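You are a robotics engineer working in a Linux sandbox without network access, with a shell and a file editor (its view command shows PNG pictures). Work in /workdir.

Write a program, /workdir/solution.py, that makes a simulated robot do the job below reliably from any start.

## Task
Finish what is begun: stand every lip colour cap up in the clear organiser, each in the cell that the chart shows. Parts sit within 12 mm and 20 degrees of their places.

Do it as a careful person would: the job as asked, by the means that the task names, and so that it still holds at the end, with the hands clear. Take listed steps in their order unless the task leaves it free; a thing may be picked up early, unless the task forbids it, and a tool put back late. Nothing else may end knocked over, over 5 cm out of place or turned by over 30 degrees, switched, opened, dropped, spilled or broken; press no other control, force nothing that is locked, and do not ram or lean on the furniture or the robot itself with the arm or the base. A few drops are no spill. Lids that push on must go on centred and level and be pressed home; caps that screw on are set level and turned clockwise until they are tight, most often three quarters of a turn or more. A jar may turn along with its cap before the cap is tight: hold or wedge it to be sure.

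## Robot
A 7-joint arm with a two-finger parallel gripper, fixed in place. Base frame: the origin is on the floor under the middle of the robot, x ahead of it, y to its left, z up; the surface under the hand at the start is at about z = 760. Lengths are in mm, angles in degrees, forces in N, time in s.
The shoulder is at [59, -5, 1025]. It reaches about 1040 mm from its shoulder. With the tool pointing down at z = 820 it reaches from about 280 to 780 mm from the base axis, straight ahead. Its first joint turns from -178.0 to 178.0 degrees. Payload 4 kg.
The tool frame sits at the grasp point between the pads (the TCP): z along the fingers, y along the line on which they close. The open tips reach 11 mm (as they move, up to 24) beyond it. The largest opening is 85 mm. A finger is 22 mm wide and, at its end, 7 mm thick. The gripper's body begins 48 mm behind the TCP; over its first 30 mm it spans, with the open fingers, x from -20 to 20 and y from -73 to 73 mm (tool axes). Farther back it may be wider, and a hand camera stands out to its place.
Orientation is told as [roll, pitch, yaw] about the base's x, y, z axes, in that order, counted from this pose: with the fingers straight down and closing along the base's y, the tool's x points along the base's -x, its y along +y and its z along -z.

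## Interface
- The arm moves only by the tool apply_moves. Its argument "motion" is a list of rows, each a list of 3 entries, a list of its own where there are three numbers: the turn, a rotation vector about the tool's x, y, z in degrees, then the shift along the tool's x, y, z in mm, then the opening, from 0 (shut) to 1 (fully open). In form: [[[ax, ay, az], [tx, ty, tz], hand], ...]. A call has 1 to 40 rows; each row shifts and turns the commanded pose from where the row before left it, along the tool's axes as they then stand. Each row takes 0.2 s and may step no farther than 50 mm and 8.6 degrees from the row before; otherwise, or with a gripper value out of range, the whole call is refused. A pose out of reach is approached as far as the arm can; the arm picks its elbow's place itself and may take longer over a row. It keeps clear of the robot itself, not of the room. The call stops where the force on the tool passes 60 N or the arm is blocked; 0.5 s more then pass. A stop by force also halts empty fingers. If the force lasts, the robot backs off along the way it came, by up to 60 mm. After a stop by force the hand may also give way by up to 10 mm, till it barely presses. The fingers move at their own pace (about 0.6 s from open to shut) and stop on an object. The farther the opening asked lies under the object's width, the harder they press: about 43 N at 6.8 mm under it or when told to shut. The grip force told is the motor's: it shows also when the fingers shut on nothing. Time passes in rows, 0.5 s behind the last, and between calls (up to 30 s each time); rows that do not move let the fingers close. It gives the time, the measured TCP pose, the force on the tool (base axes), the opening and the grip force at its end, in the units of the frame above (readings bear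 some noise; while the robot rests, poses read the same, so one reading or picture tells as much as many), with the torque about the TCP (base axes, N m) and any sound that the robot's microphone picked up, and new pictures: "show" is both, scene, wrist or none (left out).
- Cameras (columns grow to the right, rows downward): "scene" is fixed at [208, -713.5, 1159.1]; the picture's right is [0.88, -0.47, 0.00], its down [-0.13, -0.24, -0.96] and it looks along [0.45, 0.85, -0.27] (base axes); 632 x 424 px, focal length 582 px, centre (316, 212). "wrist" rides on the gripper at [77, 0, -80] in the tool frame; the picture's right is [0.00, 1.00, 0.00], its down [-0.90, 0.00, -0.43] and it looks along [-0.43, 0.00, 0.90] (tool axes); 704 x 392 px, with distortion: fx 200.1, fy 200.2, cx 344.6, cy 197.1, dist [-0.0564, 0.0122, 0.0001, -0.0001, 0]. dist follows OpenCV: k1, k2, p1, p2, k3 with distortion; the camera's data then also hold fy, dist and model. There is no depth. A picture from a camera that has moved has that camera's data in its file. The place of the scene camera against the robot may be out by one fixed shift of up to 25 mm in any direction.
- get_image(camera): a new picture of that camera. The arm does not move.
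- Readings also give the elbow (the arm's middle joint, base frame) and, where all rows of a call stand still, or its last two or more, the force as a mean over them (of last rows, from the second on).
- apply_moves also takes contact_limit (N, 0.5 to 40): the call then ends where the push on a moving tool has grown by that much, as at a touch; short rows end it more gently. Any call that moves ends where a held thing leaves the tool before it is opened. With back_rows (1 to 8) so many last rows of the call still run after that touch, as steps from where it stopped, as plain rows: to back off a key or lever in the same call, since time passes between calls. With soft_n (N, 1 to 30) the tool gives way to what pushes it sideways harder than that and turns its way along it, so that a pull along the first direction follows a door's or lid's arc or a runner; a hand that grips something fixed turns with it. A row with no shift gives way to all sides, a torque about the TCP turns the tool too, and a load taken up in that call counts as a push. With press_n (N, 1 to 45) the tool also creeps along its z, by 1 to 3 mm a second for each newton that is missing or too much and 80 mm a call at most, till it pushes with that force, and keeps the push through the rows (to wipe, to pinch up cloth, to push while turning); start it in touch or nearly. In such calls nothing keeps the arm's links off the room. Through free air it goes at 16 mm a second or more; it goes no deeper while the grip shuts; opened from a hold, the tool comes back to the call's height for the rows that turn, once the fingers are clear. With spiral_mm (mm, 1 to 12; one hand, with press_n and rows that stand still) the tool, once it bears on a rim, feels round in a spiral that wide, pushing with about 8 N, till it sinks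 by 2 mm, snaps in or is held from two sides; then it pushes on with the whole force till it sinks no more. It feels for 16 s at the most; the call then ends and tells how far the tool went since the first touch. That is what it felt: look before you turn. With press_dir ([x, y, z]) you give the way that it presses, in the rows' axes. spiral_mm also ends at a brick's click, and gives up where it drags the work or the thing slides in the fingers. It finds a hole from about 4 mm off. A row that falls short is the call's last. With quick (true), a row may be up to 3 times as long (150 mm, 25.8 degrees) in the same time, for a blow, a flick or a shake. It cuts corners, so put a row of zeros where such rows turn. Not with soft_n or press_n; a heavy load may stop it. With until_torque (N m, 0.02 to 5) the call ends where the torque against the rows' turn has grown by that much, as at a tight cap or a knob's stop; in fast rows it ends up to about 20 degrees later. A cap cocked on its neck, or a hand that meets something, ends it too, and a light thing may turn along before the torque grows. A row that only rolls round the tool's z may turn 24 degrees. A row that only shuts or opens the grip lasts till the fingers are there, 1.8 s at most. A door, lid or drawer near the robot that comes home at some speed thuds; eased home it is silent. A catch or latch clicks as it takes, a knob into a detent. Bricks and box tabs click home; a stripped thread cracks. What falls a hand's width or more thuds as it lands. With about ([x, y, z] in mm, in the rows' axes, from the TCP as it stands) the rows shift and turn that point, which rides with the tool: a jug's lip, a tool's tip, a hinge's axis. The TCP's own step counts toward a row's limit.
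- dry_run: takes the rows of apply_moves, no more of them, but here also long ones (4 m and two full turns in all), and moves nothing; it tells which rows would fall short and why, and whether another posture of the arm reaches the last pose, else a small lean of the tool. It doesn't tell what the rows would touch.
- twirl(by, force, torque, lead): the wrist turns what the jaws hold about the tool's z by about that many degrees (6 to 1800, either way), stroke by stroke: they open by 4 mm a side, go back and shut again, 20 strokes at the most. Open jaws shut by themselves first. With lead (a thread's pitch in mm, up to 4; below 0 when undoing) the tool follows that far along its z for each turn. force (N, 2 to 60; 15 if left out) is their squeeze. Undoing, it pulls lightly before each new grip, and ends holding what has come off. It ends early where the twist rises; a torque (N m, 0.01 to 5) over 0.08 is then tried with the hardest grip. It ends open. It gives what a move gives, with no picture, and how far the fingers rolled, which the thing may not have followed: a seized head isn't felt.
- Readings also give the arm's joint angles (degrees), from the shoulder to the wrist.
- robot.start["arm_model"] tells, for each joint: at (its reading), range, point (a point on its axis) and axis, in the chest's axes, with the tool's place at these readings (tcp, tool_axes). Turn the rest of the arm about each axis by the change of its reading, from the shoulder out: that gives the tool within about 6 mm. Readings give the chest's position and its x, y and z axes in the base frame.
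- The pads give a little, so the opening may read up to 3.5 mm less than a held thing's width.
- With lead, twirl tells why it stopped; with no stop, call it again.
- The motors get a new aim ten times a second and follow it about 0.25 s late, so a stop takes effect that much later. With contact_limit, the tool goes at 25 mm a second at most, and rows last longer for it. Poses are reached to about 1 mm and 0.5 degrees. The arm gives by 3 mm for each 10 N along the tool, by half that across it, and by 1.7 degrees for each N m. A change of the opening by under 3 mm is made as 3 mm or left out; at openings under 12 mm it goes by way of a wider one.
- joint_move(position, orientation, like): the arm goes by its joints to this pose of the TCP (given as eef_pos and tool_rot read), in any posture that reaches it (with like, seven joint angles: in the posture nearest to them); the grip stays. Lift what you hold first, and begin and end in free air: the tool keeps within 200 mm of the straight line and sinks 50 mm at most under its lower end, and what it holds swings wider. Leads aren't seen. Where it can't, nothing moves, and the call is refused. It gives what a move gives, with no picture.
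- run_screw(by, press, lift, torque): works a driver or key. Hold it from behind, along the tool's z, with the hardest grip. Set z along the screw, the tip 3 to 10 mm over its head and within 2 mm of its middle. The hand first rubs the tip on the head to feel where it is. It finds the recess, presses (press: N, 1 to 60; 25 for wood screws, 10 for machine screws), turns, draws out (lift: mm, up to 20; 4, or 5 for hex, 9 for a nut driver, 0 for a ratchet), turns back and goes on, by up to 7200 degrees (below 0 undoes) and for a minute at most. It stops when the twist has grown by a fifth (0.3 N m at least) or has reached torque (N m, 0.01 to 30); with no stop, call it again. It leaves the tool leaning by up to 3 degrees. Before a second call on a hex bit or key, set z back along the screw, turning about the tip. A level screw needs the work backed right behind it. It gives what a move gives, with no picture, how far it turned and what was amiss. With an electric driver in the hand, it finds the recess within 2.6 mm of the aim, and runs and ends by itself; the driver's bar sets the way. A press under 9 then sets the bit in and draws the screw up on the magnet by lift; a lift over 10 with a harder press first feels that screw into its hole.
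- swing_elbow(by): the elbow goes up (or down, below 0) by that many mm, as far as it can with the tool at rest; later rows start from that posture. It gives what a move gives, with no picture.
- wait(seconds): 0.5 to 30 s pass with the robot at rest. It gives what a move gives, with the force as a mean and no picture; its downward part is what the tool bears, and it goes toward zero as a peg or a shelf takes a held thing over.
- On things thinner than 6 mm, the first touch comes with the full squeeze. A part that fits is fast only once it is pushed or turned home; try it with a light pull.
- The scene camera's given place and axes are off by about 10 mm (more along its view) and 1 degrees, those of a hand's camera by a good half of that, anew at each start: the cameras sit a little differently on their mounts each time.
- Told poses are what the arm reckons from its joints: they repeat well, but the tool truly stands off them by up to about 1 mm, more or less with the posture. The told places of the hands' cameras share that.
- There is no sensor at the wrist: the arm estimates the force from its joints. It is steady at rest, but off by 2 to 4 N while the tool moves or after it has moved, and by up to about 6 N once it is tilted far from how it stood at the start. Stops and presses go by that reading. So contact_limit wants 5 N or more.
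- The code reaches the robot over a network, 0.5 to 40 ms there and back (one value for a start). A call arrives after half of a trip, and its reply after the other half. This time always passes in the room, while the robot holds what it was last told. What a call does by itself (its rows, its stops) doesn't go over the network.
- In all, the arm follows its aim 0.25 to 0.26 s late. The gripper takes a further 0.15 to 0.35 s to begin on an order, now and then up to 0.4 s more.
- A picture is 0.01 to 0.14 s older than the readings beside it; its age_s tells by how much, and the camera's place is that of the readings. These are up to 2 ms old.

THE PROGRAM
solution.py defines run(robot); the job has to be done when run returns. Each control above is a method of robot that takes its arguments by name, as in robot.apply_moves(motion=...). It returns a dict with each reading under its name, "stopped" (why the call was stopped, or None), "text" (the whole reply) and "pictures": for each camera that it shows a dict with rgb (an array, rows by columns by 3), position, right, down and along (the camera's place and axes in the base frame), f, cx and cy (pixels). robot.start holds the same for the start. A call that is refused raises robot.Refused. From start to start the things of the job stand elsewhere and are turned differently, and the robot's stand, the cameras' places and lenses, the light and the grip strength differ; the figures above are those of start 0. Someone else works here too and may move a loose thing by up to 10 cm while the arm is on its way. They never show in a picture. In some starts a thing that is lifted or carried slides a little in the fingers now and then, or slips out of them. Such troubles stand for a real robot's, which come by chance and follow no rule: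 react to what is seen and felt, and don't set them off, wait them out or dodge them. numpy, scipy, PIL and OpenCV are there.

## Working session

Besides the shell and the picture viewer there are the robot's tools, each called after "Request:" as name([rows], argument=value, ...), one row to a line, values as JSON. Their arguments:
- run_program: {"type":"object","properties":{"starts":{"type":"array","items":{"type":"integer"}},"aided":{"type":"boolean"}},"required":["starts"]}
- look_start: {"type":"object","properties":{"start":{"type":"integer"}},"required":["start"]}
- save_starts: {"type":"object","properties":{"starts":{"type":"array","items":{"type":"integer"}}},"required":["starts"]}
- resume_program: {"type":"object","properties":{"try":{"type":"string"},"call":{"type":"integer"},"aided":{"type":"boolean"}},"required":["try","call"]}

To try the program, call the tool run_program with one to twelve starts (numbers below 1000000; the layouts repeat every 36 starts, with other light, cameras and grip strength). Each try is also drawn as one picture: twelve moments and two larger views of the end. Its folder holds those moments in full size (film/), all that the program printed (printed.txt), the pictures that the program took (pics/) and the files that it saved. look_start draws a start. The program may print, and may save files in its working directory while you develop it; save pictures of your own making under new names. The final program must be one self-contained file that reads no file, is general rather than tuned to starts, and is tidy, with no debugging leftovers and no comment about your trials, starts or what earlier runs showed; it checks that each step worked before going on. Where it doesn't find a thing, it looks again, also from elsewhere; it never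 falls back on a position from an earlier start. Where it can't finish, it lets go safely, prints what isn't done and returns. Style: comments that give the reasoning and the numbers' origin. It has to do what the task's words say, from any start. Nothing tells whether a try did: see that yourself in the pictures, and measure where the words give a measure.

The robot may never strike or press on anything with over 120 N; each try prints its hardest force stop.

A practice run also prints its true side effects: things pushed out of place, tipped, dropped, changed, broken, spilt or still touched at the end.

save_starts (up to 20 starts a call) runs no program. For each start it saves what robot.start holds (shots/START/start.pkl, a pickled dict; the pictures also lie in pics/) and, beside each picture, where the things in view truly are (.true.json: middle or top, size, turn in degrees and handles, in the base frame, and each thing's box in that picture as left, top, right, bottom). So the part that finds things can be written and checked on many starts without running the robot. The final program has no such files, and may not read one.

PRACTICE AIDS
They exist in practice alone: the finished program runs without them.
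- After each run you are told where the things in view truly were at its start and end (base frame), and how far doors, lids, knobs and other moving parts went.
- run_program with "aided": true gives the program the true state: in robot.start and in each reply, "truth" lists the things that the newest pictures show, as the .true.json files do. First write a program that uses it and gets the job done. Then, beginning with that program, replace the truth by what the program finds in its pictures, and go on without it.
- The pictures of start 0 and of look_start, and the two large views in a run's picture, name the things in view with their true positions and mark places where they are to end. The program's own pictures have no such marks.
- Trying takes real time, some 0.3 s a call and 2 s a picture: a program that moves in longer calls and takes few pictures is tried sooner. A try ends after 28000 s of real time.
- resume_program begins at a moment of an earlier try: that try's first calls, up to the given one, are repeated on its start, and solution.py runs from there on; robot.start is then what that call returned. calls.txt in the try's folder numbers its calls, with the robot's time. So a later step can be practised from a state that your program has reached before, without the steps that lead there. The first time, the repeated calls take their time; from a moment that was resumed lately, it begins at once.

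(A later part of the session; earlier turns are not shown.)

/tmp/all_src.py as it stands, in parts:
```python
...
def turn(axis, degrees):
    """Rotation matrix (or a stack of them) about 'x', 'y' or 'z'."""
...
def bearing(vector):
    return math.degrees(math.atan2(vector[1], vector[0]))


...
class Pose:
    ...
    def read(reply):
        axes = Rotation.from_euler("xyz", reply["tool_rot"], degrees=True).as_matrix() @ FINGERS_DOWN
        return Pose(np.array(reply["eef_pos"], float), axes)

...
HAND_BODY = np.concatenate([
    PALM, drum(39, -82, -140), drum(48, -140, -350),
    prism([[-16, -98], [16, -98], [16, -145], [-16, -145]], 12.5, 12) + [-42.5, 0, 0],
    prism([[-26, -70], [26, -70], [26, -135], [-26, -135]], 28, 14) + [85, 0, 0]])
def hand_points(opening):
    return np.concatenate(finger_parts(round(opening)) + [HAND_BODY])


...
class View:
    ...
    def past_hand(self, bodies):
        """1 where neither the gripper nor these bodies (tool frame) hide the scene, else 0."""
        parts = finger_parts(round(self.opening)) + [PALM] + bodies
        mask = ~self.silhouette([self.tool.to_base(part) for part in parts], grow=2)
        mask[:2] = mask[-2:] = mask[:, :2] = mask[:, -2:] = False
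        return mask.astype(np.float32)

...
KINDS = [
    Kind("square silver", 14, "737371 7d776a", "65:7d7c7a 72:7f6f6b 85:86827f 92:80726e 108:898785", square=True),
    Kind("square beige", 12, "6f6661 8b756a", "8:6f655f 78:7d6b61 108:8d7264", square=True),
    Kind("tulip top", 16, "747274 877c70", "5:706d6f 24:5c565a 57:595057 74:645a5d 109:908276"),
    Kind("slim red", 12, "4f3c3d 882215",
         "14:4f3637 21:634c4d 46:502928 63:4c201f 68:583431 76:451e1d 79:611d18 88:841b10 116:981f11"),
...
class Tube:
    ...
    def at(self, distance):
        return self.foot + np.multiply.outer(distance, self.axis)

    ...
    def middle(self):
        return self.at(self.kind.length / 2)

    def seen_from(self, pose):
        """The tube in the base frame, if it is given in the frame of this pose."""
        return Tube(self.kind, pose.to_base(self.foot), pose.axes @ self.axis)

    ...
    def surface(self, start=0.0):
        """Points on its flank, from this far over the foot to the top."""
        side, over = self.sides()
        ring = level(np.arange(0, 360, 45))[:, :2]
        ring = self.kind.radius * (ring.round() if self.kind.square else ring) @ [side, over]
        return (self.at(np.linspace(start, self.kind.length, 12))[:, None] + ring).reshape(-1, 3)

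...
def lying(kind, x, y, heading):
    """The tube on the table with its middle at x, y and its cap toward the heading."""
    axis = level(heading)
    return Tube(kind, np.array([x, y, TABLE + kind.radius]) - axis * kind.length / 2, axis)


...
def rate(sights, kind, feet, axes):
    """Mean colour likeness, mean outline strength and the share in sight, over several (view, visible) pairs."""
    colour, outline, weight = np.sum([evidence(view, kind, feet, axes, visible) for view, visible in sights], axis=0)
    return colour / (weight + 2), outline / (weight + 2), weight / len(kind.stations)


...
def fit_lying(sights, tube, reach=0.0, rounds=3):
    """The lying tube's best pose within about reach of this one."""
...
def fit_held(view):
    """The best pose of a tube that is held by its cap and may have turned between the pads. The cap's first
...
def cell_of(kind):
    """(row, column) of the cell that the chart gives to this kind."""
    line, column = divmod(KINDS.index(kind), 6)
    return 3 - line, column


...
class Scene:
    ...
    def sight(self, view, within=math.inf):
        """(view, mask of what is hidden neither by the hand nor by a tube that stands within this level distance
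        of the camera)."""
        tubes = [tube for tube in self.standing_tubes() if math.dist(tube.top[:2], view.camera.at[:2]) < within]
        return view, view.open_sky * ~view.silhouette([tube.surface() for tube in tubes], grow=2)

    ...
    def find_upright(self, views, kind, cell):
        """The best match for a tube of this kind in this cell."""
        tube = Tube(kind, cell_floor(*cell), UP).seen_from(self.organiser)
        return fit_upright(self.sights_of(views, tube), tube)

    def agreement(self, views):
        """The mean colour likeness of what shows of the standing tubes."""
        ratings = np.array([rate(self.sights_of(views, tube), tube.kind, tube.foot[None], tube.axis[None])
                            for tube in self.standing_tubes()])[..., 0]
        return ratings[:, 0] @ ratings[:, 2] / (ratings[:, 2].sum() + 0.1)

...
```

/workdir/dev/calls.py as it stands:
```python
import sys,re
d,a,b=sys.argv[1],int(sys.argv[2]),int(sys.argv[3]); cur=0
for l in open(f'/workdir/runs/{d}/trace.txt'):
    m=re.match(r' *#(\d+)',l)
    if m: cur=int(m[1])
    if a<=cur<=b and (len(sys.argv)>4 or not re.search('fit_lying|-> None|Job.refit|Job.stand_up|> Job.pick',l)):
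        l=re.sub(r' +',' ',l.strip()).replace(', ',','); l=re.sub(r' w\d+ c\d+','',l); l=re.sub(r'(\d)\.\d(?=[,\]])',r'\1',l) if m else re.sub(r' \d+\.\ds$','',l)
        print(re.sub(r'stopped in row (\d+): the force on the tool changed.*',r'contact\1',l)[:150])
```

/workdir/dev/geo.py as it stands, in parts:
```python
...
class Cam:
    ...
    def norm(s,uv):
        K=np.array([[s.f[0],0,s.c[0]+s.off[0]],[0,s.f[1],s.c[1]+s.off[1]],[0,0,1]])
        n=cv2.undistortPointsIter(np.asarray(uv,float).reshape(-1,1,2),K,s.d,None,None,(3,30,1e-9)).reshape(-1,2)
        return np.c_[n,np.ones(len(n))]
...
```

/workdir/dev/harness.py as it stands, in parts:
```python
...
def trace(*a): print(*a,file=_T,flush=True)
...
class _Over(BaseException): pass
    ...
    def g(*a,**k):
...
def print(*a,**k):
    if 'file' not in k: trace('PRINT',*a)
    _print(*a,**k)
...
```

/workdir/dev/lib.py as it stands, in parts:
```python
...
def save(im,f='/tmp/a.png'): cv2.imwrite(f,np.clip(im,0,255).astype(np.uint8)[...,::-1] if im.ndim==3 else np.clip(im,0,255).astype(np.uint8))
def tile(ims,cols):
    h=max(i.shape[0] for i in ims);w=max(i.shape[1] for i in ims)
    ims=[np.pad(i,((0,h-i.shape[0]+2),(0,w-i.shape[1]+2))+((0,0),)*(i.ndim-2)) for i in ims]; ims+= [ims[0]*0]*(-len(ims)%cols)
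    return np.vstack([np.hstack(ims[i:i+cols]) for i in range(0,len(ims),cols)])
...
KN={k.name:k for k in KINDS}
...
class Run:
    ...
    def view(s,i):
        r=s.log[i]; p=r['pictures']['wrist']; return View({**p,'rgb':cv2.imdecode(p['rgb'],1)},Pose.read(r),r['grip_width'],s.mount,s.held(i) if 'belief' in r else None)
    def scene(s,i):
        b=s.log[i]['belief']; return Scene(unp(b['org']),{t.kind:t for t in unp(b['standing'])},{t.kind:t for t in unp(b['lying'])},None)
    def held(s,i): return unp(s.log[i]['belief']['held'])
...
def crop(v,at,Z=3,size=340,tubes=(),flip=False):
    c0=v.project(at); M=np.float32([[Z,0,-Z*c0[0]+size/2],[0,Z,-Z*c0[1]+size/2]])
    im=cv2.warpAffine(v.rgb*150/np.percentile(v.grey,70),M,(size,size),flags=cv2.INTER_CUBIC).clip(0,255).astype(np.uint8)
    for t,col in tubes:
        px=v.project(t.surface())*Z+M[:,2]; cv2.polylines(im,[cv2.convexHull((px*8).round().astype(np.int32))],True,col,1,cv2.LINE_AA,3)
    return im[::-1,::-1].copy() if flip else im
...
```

```bash
cd /workdir; grep -n "slipped\|thud" runs/01[345]*/trace.txt | cut -c1-150; for d in runs/015*; do echo $d $(awk '/Job.insert $/{ins=1} /Job.insert ->/{ins=0} /Job.stand_up|Job.advance|Job.survey/{ins=0} ins&&/STOP/{printf "%s ", $1}' $d/trace.txt | cut -c1-200); done
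```

```text
runs/015_start100/trace.txt:5694:   #3730 apply w15961 c8146 [637.9, -85.3, 999.8] [-0.1, -25.0, 0.1] F [-3.7, 0.0, -1.7] g 85.1 0.0 J [   8   25   28
runs/015_start101/trace.txt:2055:   #1133 apply w3164 c2583 [637.4, -35.7, 999.9] [0.1, -25.1, -0.2] F [-1.9, -1.4, 2.4] g 85.1 0.1 J [  20   25   36 
runs/015_start103/trace.txt:47:PRINT Looking again: square beige slipped out of the fingers.
runs/015_start103/trace.txt:2775:   #1708 joint w6935 c3790 [636.5, 145.2, 972.0] [-1.6, 14.8, -179.9] F [-1.6, -0.8, -2.0] g 0.0 15.9 J [ 15  32  -1 
runs/015_start103/trace.txt:2776:PRINT Looking again: brown, gold cap slipped out of the fingers.
runs/015_start104/trace.txt:1891:   #1217 apply w3970 c2609 [519.9, 189.5, 974.5] [0.4, 19.7, 179.9] F [-0.7, -1.0, 1.6] g 0.0 18.4 J [ 25  18  -5 102
runs/015_start104/trace.txt:1892:PRINT Looking again: long, all pink slipped out of the fingers.
runs/015_start13/trace.txt:6781:   #4439 apply w18911 c9695 [420.2, 105.9, 999.6] [0.0, -24.9, 0.1] F [-2.7, -0.4, 1.9] g 85.1 0.2 J [ 19  -2  -5 123 
runs/015_start19/trace.txt:1350:PRINT Looking again: black lipstick slipped out of the fingers.
runs/015_start100 #104 #365
runs/015_start101
runs/015_start102 #150 #381 #471 #501 #534 #594
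runs/015_start103 #368
runs/015_start104
runs/015_start105
runs/015_start13 #241 #593 #626 #628 #647 #649 #651 #653 #655
runs/015_start19 #647
```

```bash
cd /workdir; python dev/calls.py 015_start103 11 22; echo; python dev/calls.py 015_start19 768 780 | tail -16; grep -n "" runs/015_start19/trace.txt | sed -n 1338,1350p | cut -c1-170; echo; for r in "102 148 153" "102 469 474" "102 499 504" "100 102 108"; do set -- $r; echo "-- $1"; python dev/calls.py 015_start$1 $2 $3; done
```

```text
#11 joint [622,118,900] [1,13,177] F [0,1,-0] g 19.9 0.0 J [ 15 35 0 87 7 45 -21]
#12 joint [632,-151,831] [0,11,173] F [0,0,-0] g 19.9 0.1 J [-16 43 0 86 -3 39 11]
#13 apply [758,-179,832] [-0,12,173] F [0,2,-1] g 19.9 0.1 J [-15 59 1 50 -3 59 10] PIC
carrying_grip -> G(P[ 660.4 -169.7 785.1][ 0. 0. 173.4] w21.0 room3.0 cost0.4)
#14 apply [690,-164,833] [-0,12,173] F [1,1,0] g 19.9 0.0 J [-16 49 0 72 -3 46 11]
#15 joint [660,-169,829] [0,-0,173] F [0,2,0] g 19.9 0.0 J [-16 54 1 61 0 65 9]
#16 apply [660,-170,830] [-0,0,173] F [-0,0,-0] g 85.2 0.0 J [-16 54 0 62 -1 64 10] PIC
carrying_grip -> G(P[ 661.3 -170.9 786.9][ 0. -12. 173.4] w20.0 room2.0 cost1.6)
#17 apply [660,-170,813] [0,-12,173] F [-0,1,0] g 19.9 0.1 J [-14 66 2 39 0 87 9]
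#18 apply [661,-171,786] [0,-12,173] F [0,1,1] g 19.9 0.1 J [-14 68 2 40 0 84 9]
#19 apply [661,-171,786] [0,-12,173] F [0,1,1] g 12.0 19.6 J [-14 68 2 40 0 84 9]
#20 apply [661,-170,832] [-0,-11,173] F [-0,0,-1] g 0.0 15.1 J [-15 65 2 38 0 89 9] PIC STOP stopped in row 3: the held thing left the tool; the comma
PRINT Looking again: square beige slipped out of the fingers.
>> Job.survey
#21 joint [623,-224,910] [-5,4,177] F [1,-0,0] g 0.0 15.3 J [-25 45 1 65 -7 68 26]
#22 joint [545,-260,975] [-0,19,-179] F [1,0,0] g 0.0 15.7 J [-35 25 -1 91 -15 48 43]

carrying_grip -> G(P[ 603.6 -188.8 784.9][ 0. 0. 162.6] w28.5 room3.0 cost-0.7)
#771 apply [603,-188,810] [0,0,163] F [-0,-2,-0] g 28.3 0.1 J [-19 49 0 76 0 55 2]
#772 apply [603,-188,785] [0,0,162] F [0,-3,0] g 28.3 0.0 J [-19 51 0 77 0 52 2]
#773 apply [603,-188,785] [0,0,162] F [0,-3,0] g 20.0 20.8 J [-19 51 0 77 0 52 2]
#774 apply [603,-189,829] [-0,-0,162] F [0,-2,-1] g 20.0 21.0 J [-20 48 0 75 0 58 2] PIC
Job.pick -> True
>>> Job.lay_down
free_spot -> P[ 664.9 -205. 785.5][ 0. 0. 162.9]
#775 joint [665,-204,830] [0,0,163] F [1,-2,-1] g 20.0 21.1 J [-19 56 0 57 0 67 2]
#776 apply [664,-205,808] [-0,-0,162] F [0,-3,-2] g 20.0 21.3 J [-19 57 0 58 0 65 2] PIC
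#777 apply [665,-204,785] [-0,-0,163] F [-0,-2,0] g 20.0 21.2 J [-19 59 0 59 0 62 2]
#778 apply [664,-204,829] [0,0,163] F [-0,-3,-0] g 30.4 0.1 J [-18 56 0 57 0 67 2]
>> Job.advance square pink lipstick
standing_grip -> G(P[ 620.7 -190.9 781.4][ 0. 62. 163.] w28.5 room3.0 cost0.0)
#779 apply [664,-204,854] [0,0,163] F [0,-1,-1] g 30.4 0.1 J [-18 54 0 56 0 70 2]
#780 joint [686,-225,848] [1,31,163] F [0,-0,-2] g 30.4 0.0 J [-20 42 0 93 1 14 2]
1338:      fit_lying -> (<black lipstick [538.9  44.2 770. ] h-96.2 z0.00>, 0.89, 1.59, 1.01) 0.0s
1339:     Job.refit -> <black lipstick [538.9  44.2 770. ] h-96.2 z0.00> 0.0s
1340:     standing_grip -> G(P[534.2   1.3 781.5][  0.   62.  -96.2] w28.0 room3.0 cost0.1) 0.0s
1341:   #641 apply w1619 c1484 [533.4, 0.7, 807.6] [-0.3, 61.9, -96.4] F [2.6, -2.1, -0.2] g 28.1 0.1 J [-36  62  -7  90 -50  73 150]   
1342:   #642 apply w1620 c1486 [534.3, 1.6, 781.9] [-0.3, 61.9, -96.4] F [0.4, -1.3, 1.2] g 28.1 0.1 J [-36  65  -7  89 -50  71 152]   
1343:   #643 apply w1621 c1487 [534.3, 1.5, 781.9] [0.4, 62.2, -95.8] F [0.9, -3.2, 1.2] g 20.0 20.5 J [-36  65  -8  89 -50  71 152]   
1344:   #644 apply w1624 c1488 [534.4, 1.8, 826.1] [-0.5, 62.0, -96.6] F [0.5, -3.6, -0.5] g 20.0 20.9 J [-35  59  -7  90 -50  74 149] PIC  
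1345:    Job.pick -> True 0.9s
1346:>>> Job.insert 
1347:   #645 apply w1627 c1490 [533.9, 1.8, 851.5] [-0.5, 61.9, -96.6] F [0.5, -2.9, -1.0] g 20.0 21.8 J [-36  56  -7  91 -50  75 147]   
1348:   #646 joint w1631 c1493 [526.7, -4.4, 861.4] [13.9, 19.8, -44.9] F [0.2, -3.0, -1.4] g 20.0 21.1 J [-28  42 -22  91 -10  58 149]   
1349:   #647 joint w1633 c1495 [566.5, -9.9, 895.3] [9.2, 2.7, -30.3] F [1.1, -2.4, -0.6] g 0.0 17.2 J [-22  37 -24  89   6  55 148]  STOP the held thing left the tool; t
1350:PRINT Looking again: black lipstick slipped out of the fingers.

-- 102
#148 joint [714,24,941] [0,-28,-1] F [2,0,-2] g 15.9 37.9 J [-13 38 -27 85 33 36 152]
#149 apply [744,27,915] [-0,-28,-1] F [-1,-0,-3] g 15.9 37.8 J [-11 42 -25 80 35 36 150] PIC
fit_organiser -> (P[747.9 13. 760. ][-180. 0. 178.8],0.93)
seating -> (0.50,0)
#150 apply [747,25,876] [0,-28,-1] F [0,-0,0] g 15.9 38.2 J [-10 45 -22 82 35 30 150] STOP contact17
#151 apply [747,25,877] [0,-28,-1] F [0,-0,0] g 19.7 0.1 J [-10 45 -22 82 35 30 150]
#152 apply [747,25,912] [0,-28,-1] F [-0,-0,-1] g 19.7 0.0 J [-11 43 -24 80 33 35 152] PIC
Job.insert -> True
>> Job.advance long,black cap
standing_grip -> G(P[677.9 205.6 781.5][ 0. 62. 168.8] w16.0 room-4.0 cost7.1)
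carrying_grip -> G(P[752.1 192. 786.8][ 0. -12. -11.2] w18.0 room-2.0 cost5.3)
carrying_grip -> G(P[768.1 214. 786.9][ 0. -12. -7.6] w15.5 room-1.7 cost6.0)
carrying_grip -> G(P[699.9 239.8 785.1][ 0. 0. 171.6] w17.0 room-3.4 cost6.5)
#153 apply [677,22,912] [0,-28,-1] F [0,0,-1] g 19.7 0.0 J [-12 35 -23 95 35 27 148]
-- 102
#469 joint [590,-19,922] [0,-28,-1] F [-0,0,-1] g 13.6 37.6 J [ 13 23 21 113 -30 19 -151]
#470 apply [719,-24,921] [-0,-28,-1] F [-0,-0,-2] g 13.6 37.8 J [ 11 37 23 87 -28 32 -157] PIC
fit_organiser -> (P[748.2 13.4 760. ][180. 0. 179.],0.82)
seating -> (0.50,-1.38)
#471 apply [720,-24,876] [-0,-28,-1] F [0,0,0] g 13.6 38.5 J [ 9 41 19 90 -31 26 -153] STOP contact19
#472 apply [720,-24,876] [-0,-28,-1] F [0,0,-0] g 16.8 0.1 J [ 9 41 19 90 -31 26 -153]
#473 apply [720,-24,911] [-0,-28,-1] F [0,0,-2] g 16.8 0.0 J [ 11 38 23 88 -30 31 -155] PIC
Job.insert -> True
>> Job.advance all purple
standing_grip -> G(P[550.5 -52.2 781.5][ 0. 62. 82.6] w22.0 room-11.4 cost14.4)
carrying_grip -> G(P[ 544.9 -107. 785. ][ 0. 0. 82.6] w25.0 room3.0 cost0.0)
#474 apply [690,-23,910] [0,-28,-1] F [1,0,-2] g 16.8 0.1 J [ 12 35 22 94 -30 28 -154]
-- 102
#499 joint [652,23,975] [0,-28,-1] F [0,0,-2] g 16.8 37.8 J [-15 27 -27 95 28 34 153]
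#500 apply [723,26,923] [-0,-28,-0] F [-1,0,-1] g 16.8 37.9 J [-10 39 -22 85 31 33 153] PIC
fit_organiser -> (P[748.2 12.9 760. ][180. 0. 178.9],0.89)
seating -> (0.50,0.50)
#501 apply [722,26,879] [-0,-28,-0] F [-0,-0,2] g 16.8 38.3 J [ -8 42 -19 88 34 27 149] STOP contact18
#502 apply [722,26,879] [-0,-28,-0] F [-0,-0,1] g 20.3 0.0 J [ -8 42 -19 88 34 27 149]
#503 apply [723,26,915] [-0,-28,-0] F [-0,1,-1] g 20.3 0.1 J [-10 40 -22 85 32 32 152] PIC
Job.insert -> True
>> Job.advance red,silver cap
standing_grip -> G(P[621. 154.3 781.5][ 0. 62. -163.8] w23.0 room3.0 cost0.0)
#504 apply [652,24,915] [-0,-28,-0] F [-0,0,-0] g 20.3 0.0 J [-11 31 -21 100 34 25 147]
-- 100
#102 joint [565,-60,915] [0,-28,-1] F [-0,2,-1] g 15.8 45.0 J [ -1 21 11 116 -29 17 -146]
#103 apply [695,-74,915] [0,-27,-1] F [-0,2,-1] g 15.8 44.8 J [ 1 35 14 91 -25 29 -153] PIC
fit_organiser -> (P[697. -86.4 760. ][180. 0. 178.7],0.97)
seating -> (0.50,0)
#104 apply [697,-73,866] [0,-27,-1] F [0,1,2] g 15.8 44.0 J [ -2 39 11 94 -28 22 -150] STOP contact20
#105 apply [697,-73,866] [0,-27,-1] F [0,1,2] g 19.5 0.0 J [ -2 39 11 94 -28 22 -150]
#106 apply [697,-74,901] [0,-27,-1] F [-1,1,0] g 19.5 0.0 J [ 0 36 14 92 -26 27 -152] PIC
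Job.insert -> True
>> Job.advance long,black cap
carrying_grip -> G(P[627. 5. 787.5][ 0. 25. 175.] w23.0 room1.0 cost2.5)
#107 apply [627,-66,901] [0,-27,-1] F [-0,0,-1] g 19.5 0.0 J [ 0 29 12 106 -28 20 -147]
#108 joint [622,-38,863] [-25,0,85] F [0,0,-0] g 19.5 0.0 J [ 0 32 5 107 -7 16 -84]
```

```bash
cd /workdir; cat > /tmp/held2.py <<'E'
exec(open('/workdir/dev/lib.py').read())
import collections
out=collections.defaultdict(list)
for d in ('013_start1','013_start13','013_start19','015_start13','015_start100','015_start101'):
    R=Run(d)
    for i in R.pics:
        if 'belief' not in R.log[i]: continue
        h=R.held(i)
        if h is None or abs(h.axis[2])<0.8 or R.log[i]['grip_width']<h.kind.width-4: continue
        ctx=R.log[i]['belief']['ctx']
        if 'Job.survey' in ctx or (d=='015_start13' and i>615): continue
        v=R.view(i); L=h.kind.length
        for name,Rm in (('0',np.eye(3)),('d+8',turn('y',8)),('d-8',turn('y',-8)),('d+15',turn('y',15)),('d-15',turn('y',-15)),('s8',turn('x',8))):
            ax=Rm@h.axis; v.held=g=Tube(h.kind,h.at(L-8)-(L-8)*ax,ax)
            m=fit_held(v); t=g.seen_from(v.tool)
            c,o,s=[x[0] for x in rate([(v,v.past_hand([g.surface(L-30)]))],t.kind,t.foot[None],t.axis[None])]
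            out[ctx[-1][4:],name].append((m.score-c-.35*o,np.linalg.norm(m.tube.foot-t.foot)))
for k,a in out.items():
    a=np.array(a); print(k,len(a),'margin pct',np.percentile(a[:,0],[10,50,90,100]),'disp',np.percentile(a[:,1],[10,50,90,100]),'flag',[round(float(((a[:,1]>D)&(a[:,0]>M)).mean()),2) for D,M in ((8,.05),(8,.1),(8,.22))])
E
OMP_NUM_THREADS=1 timeout 570 python /tmp/held2.py
```

```text
('insert', '0') 60 margin pct [0.01 0.05 0.16 0.42] disp [0.87 1.67 4.64 7.08] flag [0.0, 0.0, 0.0]
('insert', 'd+8') 60 margin pct [0.13 0.25 0.36 0.57] disp [ 9.03 12.88 17.23 21.67] flag [0.97, 0.9, 0.6]
('insert', 'd-8') 60 margin pct [0.06 0.17 0.33 0.38] disp [ 6.41 10.15 13.14 16.68] flag [0.82, 0.65, 0.22]
('insert', 'd+15') 60 margin pct [0.21 0.35 0.48 0.67] disp [16.75 22.42 27.85 35.1 ] flag [0.97, 0.97, 0.88]
('insert', 'd-15') 60 margin pct [0.08 0.24 0.41 0.67] disp [13.39 19.61 25.49 28.4 ] flag [0.93, 0.8, 0.55]
('insert', 's8') 60 margin pct [0.26 0.5  0.73 0.88] disp [ 6.75 11.37 15.13 19.74] flag [0.7, 0.7, 0.65]
('pick', '0') 51 margin pct [0.   0.03 0.19 0.4 ] disp [ 0.44  1.26  3.97 24.39] flag [0.04, 0.04, 0.0]
('pick', 'd+8') 51 margin pct [0.12 0.25 0.4  0.55] disp [ 9.07 12.02 16.41 26.96] flag [0.94, 0.9, 0.57]
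('pick', 'd-8') 51 margin pct [0.06 0.15 0.29 0.47] disp [ 7.07 10.31 14.39 17.33] flag [0.8, 0.63, 0.24]
('pick', 'd+15') 51 margin pct [0.23 0.37 0.53 0.72] disp [17.14 22.45 28.7  37.45] flag [0.98, 0.94, 0.9]
('pick', 'd-15') 51 margin pct [0.07 0.22 0.38 0.62] disp [11.24 18.8  25.9  30.01] flag [0.9, 0.8, 0.51]
('pick', 's8') 51 margin pct [0.25 0.59 0.84 1.  ] disp [ 6.64  9.81 13.64 21.32] flag [0.67, 0.67, 0.63]
('lay_down', '0') 2 margin pct [0.02 0.03 0.04 0.04] disp [1.3  1.4  1.5  1.53] flag [0.0, 0.0, 0.0]
('lay_down', 'd+8') 2 margin pct [0.21 0.28 0.35 0.37] disp [ 9.28 10.11 10.95 11.16] flag [1.0, 1.0, 0.5]
('lay_down', 'd-8') 2 margin pct [0.13 0.19 0.24 0.26] disp [ 9.    9.63 10.26 10.42] flag [1.0, 1.0, 0.5]
('lay_down', 'd+15') 2 margin pct [0.32 0.41 0.5  0.52] disp [17.42 18.53 19.65 19.92] flag [1.0, 1.0, 1.0]
('lay_down', 'd-15') 2 margin pct [0.18 0.23 0.29 0.3 ] disp [17.3  17.83 18.36 18.5 ] flag [1.0, 1.0, 0.5]
('lay_down', 's8') 2 margin pct [0.29 0.47 0.65 0.7 ] disp [7.61 7.75 7.88 7.91] flag [0.0, 0.0, 0.0]
```

```bash
cd /workdir; cat > /tmp/insp.py <<'E'
exec(open('/workdir/dev/lib.py').read())
ims=[]
for d in ('015_start13','015_start100','015_start101'):
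    R=Run(d); idx=[i for i in R.pics if abs(R.log[i]['eef_pos'][2]-1000)<2 and abs(R.log[i]['tool_rot'][1]+25)<2 and R.log[i]['grip_width']>80][-3:]
    V=[R.view(i) for i in idx]
    for v in V: v.held=None
    S=R.scene(idx[-1]); print(d,idx,len(S.standing),S.agreement(V))
    for k in S.standing:
        m=S.find_upright(V,k,cell_of(k)); print('  %-20s c%.2f o%.2f s%.2f lean%.0f'%(k.name,m.colour,m.outline,m.share,np.degrees(np.arccos(m.tube.axis[2]))),end='\n' if KINDS.index(k)%2 else '')
    ims+=[crop(v,S.organiser.at+[0,0,70],2,380,flip=True) for v in V]; print()
save(tile(ims,3))
E
OMP_NUM_THREADS=1 timeout 570 python /tmp/insp.py
```

```text
Traceback (most recent call last):
  File "/tmp/insp.py", line 7, in <module>
    S=R.scene(idx[-1]); print(d,idx,len(S.standing),S.agreement(V))
              ~~~^^^^
IndexError: list index out of range
```

View /tmp/a.png

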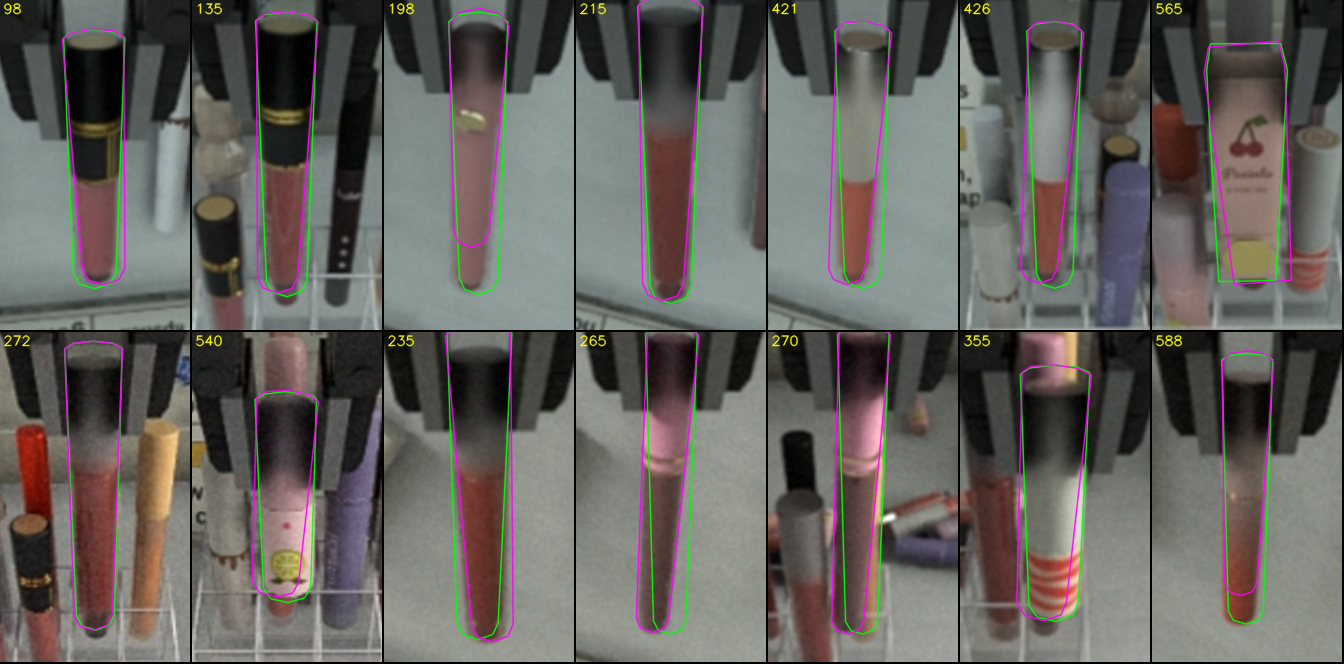

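```bash
cd /workdir; python - <<'E'
exec(open('/workdir/dev/lib.py').read())
for d in ('015_start13','015_start100','015_start101'):
    R=Run(d); print(d,len(R.log),R.pics[-12:],[ (R.log[i]['eef_pos'],R.log[i]['grip_width']) for i in R.pics[-3:]])
E
ls runs/015_start100/pics | grep png | tail -12; tail -30 runs/015_start101/trace.txt | grep -n "25\.[0-9]\|-24\.[0-9]" | cut -c1-130
```

```text
015_start13 700 [686, 687, 688, 689, 690, 691, 694, 695, 696, 697, 698, 699] [([545.0, -70.5, 976.1], 18.1), ([544.1, 120.5, 975.0], 18.1), ([705.2, 119.4, 974.2], 18.1)]
015_start100 640 [626, 627, 628, 629, 630, 631, 634, 635, 636, 637, 638, 639] [([520.1, 1.1, 975.7], 16.5), ([519.7, 190.2, 975.0], 16.5), ([680.5, 189.3, 975.9], 16.5)]
015_start101 780 [764, 765, 766, 767, 768, 771, 772, 773, 774, 775, 776, 777] [([520.5, 190.0, 974.6], 16.3), ([680.0, 190.1, 975.0], 16.3), ([559.4, 379.8, 975.9], 16.3)]
595_wrist.png
598_wrist.png
601_wrist.png
605_wrist.png
608_wrist.png
616_wrist.png
620_wrist.png
624_wrist.png
627_wrist.png
630_wrist.png
634_wrist.png
638_wrist.png
```

```bash
cd /workdir; cat > /tmp/w.py <<'E'
exec(open('/workdir/dev/lib.py').read())
import re,collections
W=collections.defaultdict(list)
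for f in glob.glob('/workdir/runs/01[345]*/trace.txt'):
    L=open(f).read().split('\n'); name=None
    for i,l in enumerate(L):
        m=re.search(r'Job.pick <(.*?) \[',l)
        if m: name=m[1]
        if 'Job.pick -> True' in l:
            g=float(re.search(r' g ([\d.]+)',L[i-2])[1]); p=abs(float(re.findall(r'\[(.*?)\]',L[i-2])[1].split(',')[1]))
            if name in KN: W[name,p>50].append(round(g-KN[name].width,1))
for k in KINDS:
    if W[k.name,True]: print('%-22s'%k.name,k.length,k.width,'slant',min(W[k.name,True]),max(W[k.name,True]),'carry',sorted(W[k.name,False]))
print(len(hand_points(20)),len(HAND_BODY))
E
python /tmp/w.py
cat > /tmp/riv.py <<'E'
exec(open('/workdir/dev/lib.py').read())
rows=[]
for d in ('013_start1','013_start13','013_start19','015_start13','015_start100','015_start101'):
    R=Run(d)
    for i,n,a,r in R.ev:
        if n!='Job.refit' or r is None: continue
        v=R.view(i)
        if v.tool.axes[2,2]<-.6: continue
        S=R.scene(i); sights=[S.sight(v)]; own=fit_lying(sights,r,3)
        t0=time.time()
        riv=max((fit_lying(sights,lying(k,*r.middle[:2],bearing(r.axis)+f),3) for k in KINDS if k not in S.standing and abs(k.length-r.kind.length)<15 for f in (0,180) if f or k is not r.kind),key=lambda m:m.score)
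        rows.append((riv.score-own.score,d,i,r.kind.name,riv.tube.kind.name,riv.tube.axis@r.axis,own.colour,riv.colour,time.time()-t0))
rows.sort(reverse=True); print(len(rows))
for r in rows[:14]: print('%.3f %s %d %s <- %s %.0f  %.2f %.2f %.1fs'%r)
E
OMP_NUM_THREADS=1 timeout 500 python /tmp/riv.py
```

```text
square beige           108.0 12 slant -0.2 0.2 carry [-0.2, -0.2, -0.1, -0.1, -0.1, -0.1, 0.0, 0.0, 0.0, 0.0, 0.2]
slim white, crusted    102.5 12.5 slant -0.3 0.1 carry [-0.3, -0.1, -0.1, 0.0, 0.0, 0.0, 0.1, 0.3]
long, all pink         108.0 16 slant -0.2 0.1 carry [-0.3, -0.2, -0.1, -0.1, -0.1, 0.0, 0.1, 0.1, 0.1, 0.1, 0.3]
short, black cap       86.0 16 slant -0.2 0.1 carry [-0.3, -0.1, -0.1, 0.0, 0.1, 0.1]
long, black cap        101.0 16 slant -0.2 0.3 carry [-0.2, -0.1, -0.1, -0.1, 0.0, 0.1, 0.1, 0.1, 0.1, 0.3]
dark red, grey cap     115.0 17 slant 0.0 0.7 carry [0.0, 0.1, 0.1, 0.2, 0.2, 0.2, 0.2, 0.3, 0.3]
mauve, pink cap        122.5 14 slant -0.1 0.1 carry [-0.6, -0.4, -0.4, -0.1, -0.1, -0.1, 0.0, 0.0, 0.1, 0.1]
cream, crusted         83.0 16 slant -0.2 0.1 carry [0.0, 0.1]
red, silver cap        102.0 15 slant 0.1 0.5 carry [0.1, 0.1, 0.2, 0.2, 0.2, 0.4]
all purple             101.0 17 slant -0.4 -0.2 carry [-0.4, -0.4, -0.2, -0.2, -0.2, -0.2, -0.2, -0.2, -0.2, -0.2, -0.2, -0.2]
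coral and pink         89.5 16 slant 0.3 0.5 carry [-0.1, -0.1, 0.3, 0.3, 0.3, 0.5]
flowers on the cap     94.0 13.5 slant -0.1 0.2 carry [-0.1, 0.1, 0.1, 0.2]
red stripes            80.0 18 slant -0.2 0.2 carry [-0.2, -0.1, -0.1, 0.0, 0.0, 0.1, 0.2]
black lipstick         70.5 20 slant -0.2 0.1 carry [0.0, 0.0, 0.1]
pale pink, lemon       69.0 18 slant 0.1 0.5 carry [0.0, 0.1, 0.2, 0.4, 0.4, 0.5]
lilac cap, no lemon    74.0 18 slant 0.2 0.5 carry [-0.2, -0.1, -0.1, -0.1, -0.1, 0.0, 0.0, 0.1, 0.5]
peach, lemon           73.0 18 slant -0.1 0.5 carry [-0.1, -0.1, 0.0, 0.2, 0.3]
square pink lipstick   77.0 20 slant -0.2 0.1 carry [-0.2, -0.1, 0.0, 0.0, 0.0, 0.1]
brown, gold cap        79.0 16.5 slant -0.2 0.3 carry [-0.2, -0.2, 0.0, 0.0, 0.1]
1545 561
68
0.037 015_start100 128 long, black cap <- slim white, crusted 1  0.73 0.90 0.2s
-0.030 015_start13 156 long, black cap <- slim white, crusted -1  0.76 0.72 0.2s
-0.056 015_start101 185 long, black cap <- slim white, crusted 1  0.70 0.83 0.2s
-0.074 015_start101 213 slim white, crusted <- slim white, crusted -1  0.90 0.85 0.2s
-0.081 015_start13 113 short, black cap <- cream, crusted 1  0.76 0.63 0.2s
-0.086 013_start1 121 slim white, crusted <- slim white, crusted -1  0.90 0.85 0.1s
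-0.097 013_start1 145 long, all pink <- long, all pink -1  0.88 0.84 0.1s
-0.099 013_start19 173 slim white, crusted <- slim white, crusted -1  0.92 0.86 0.2s
-0.100 015_start100 162 slim white, crusted <- slim white, crusted -1  0.93 0.87 0.1s
-0.104 015_start13 363 cream, crusted <- cream, crusted -1  0.92 0.85 0.1s
-0.105 015_start13 184 slim white, crusted <- slim white, crusted -1  0.92 0.86 0.1s
-0.110 015_start101 396 cream, crusted <- cream, crusted -1  0.92 0.82 0.2s
-0.116 015_start100 325 cream, crusted <- cream, crusted -1  0.92 0.83 0.2s
-0.138 015_start100 194 long, all pink <- long, all pink -1  0.87 0.79 0.2s
```

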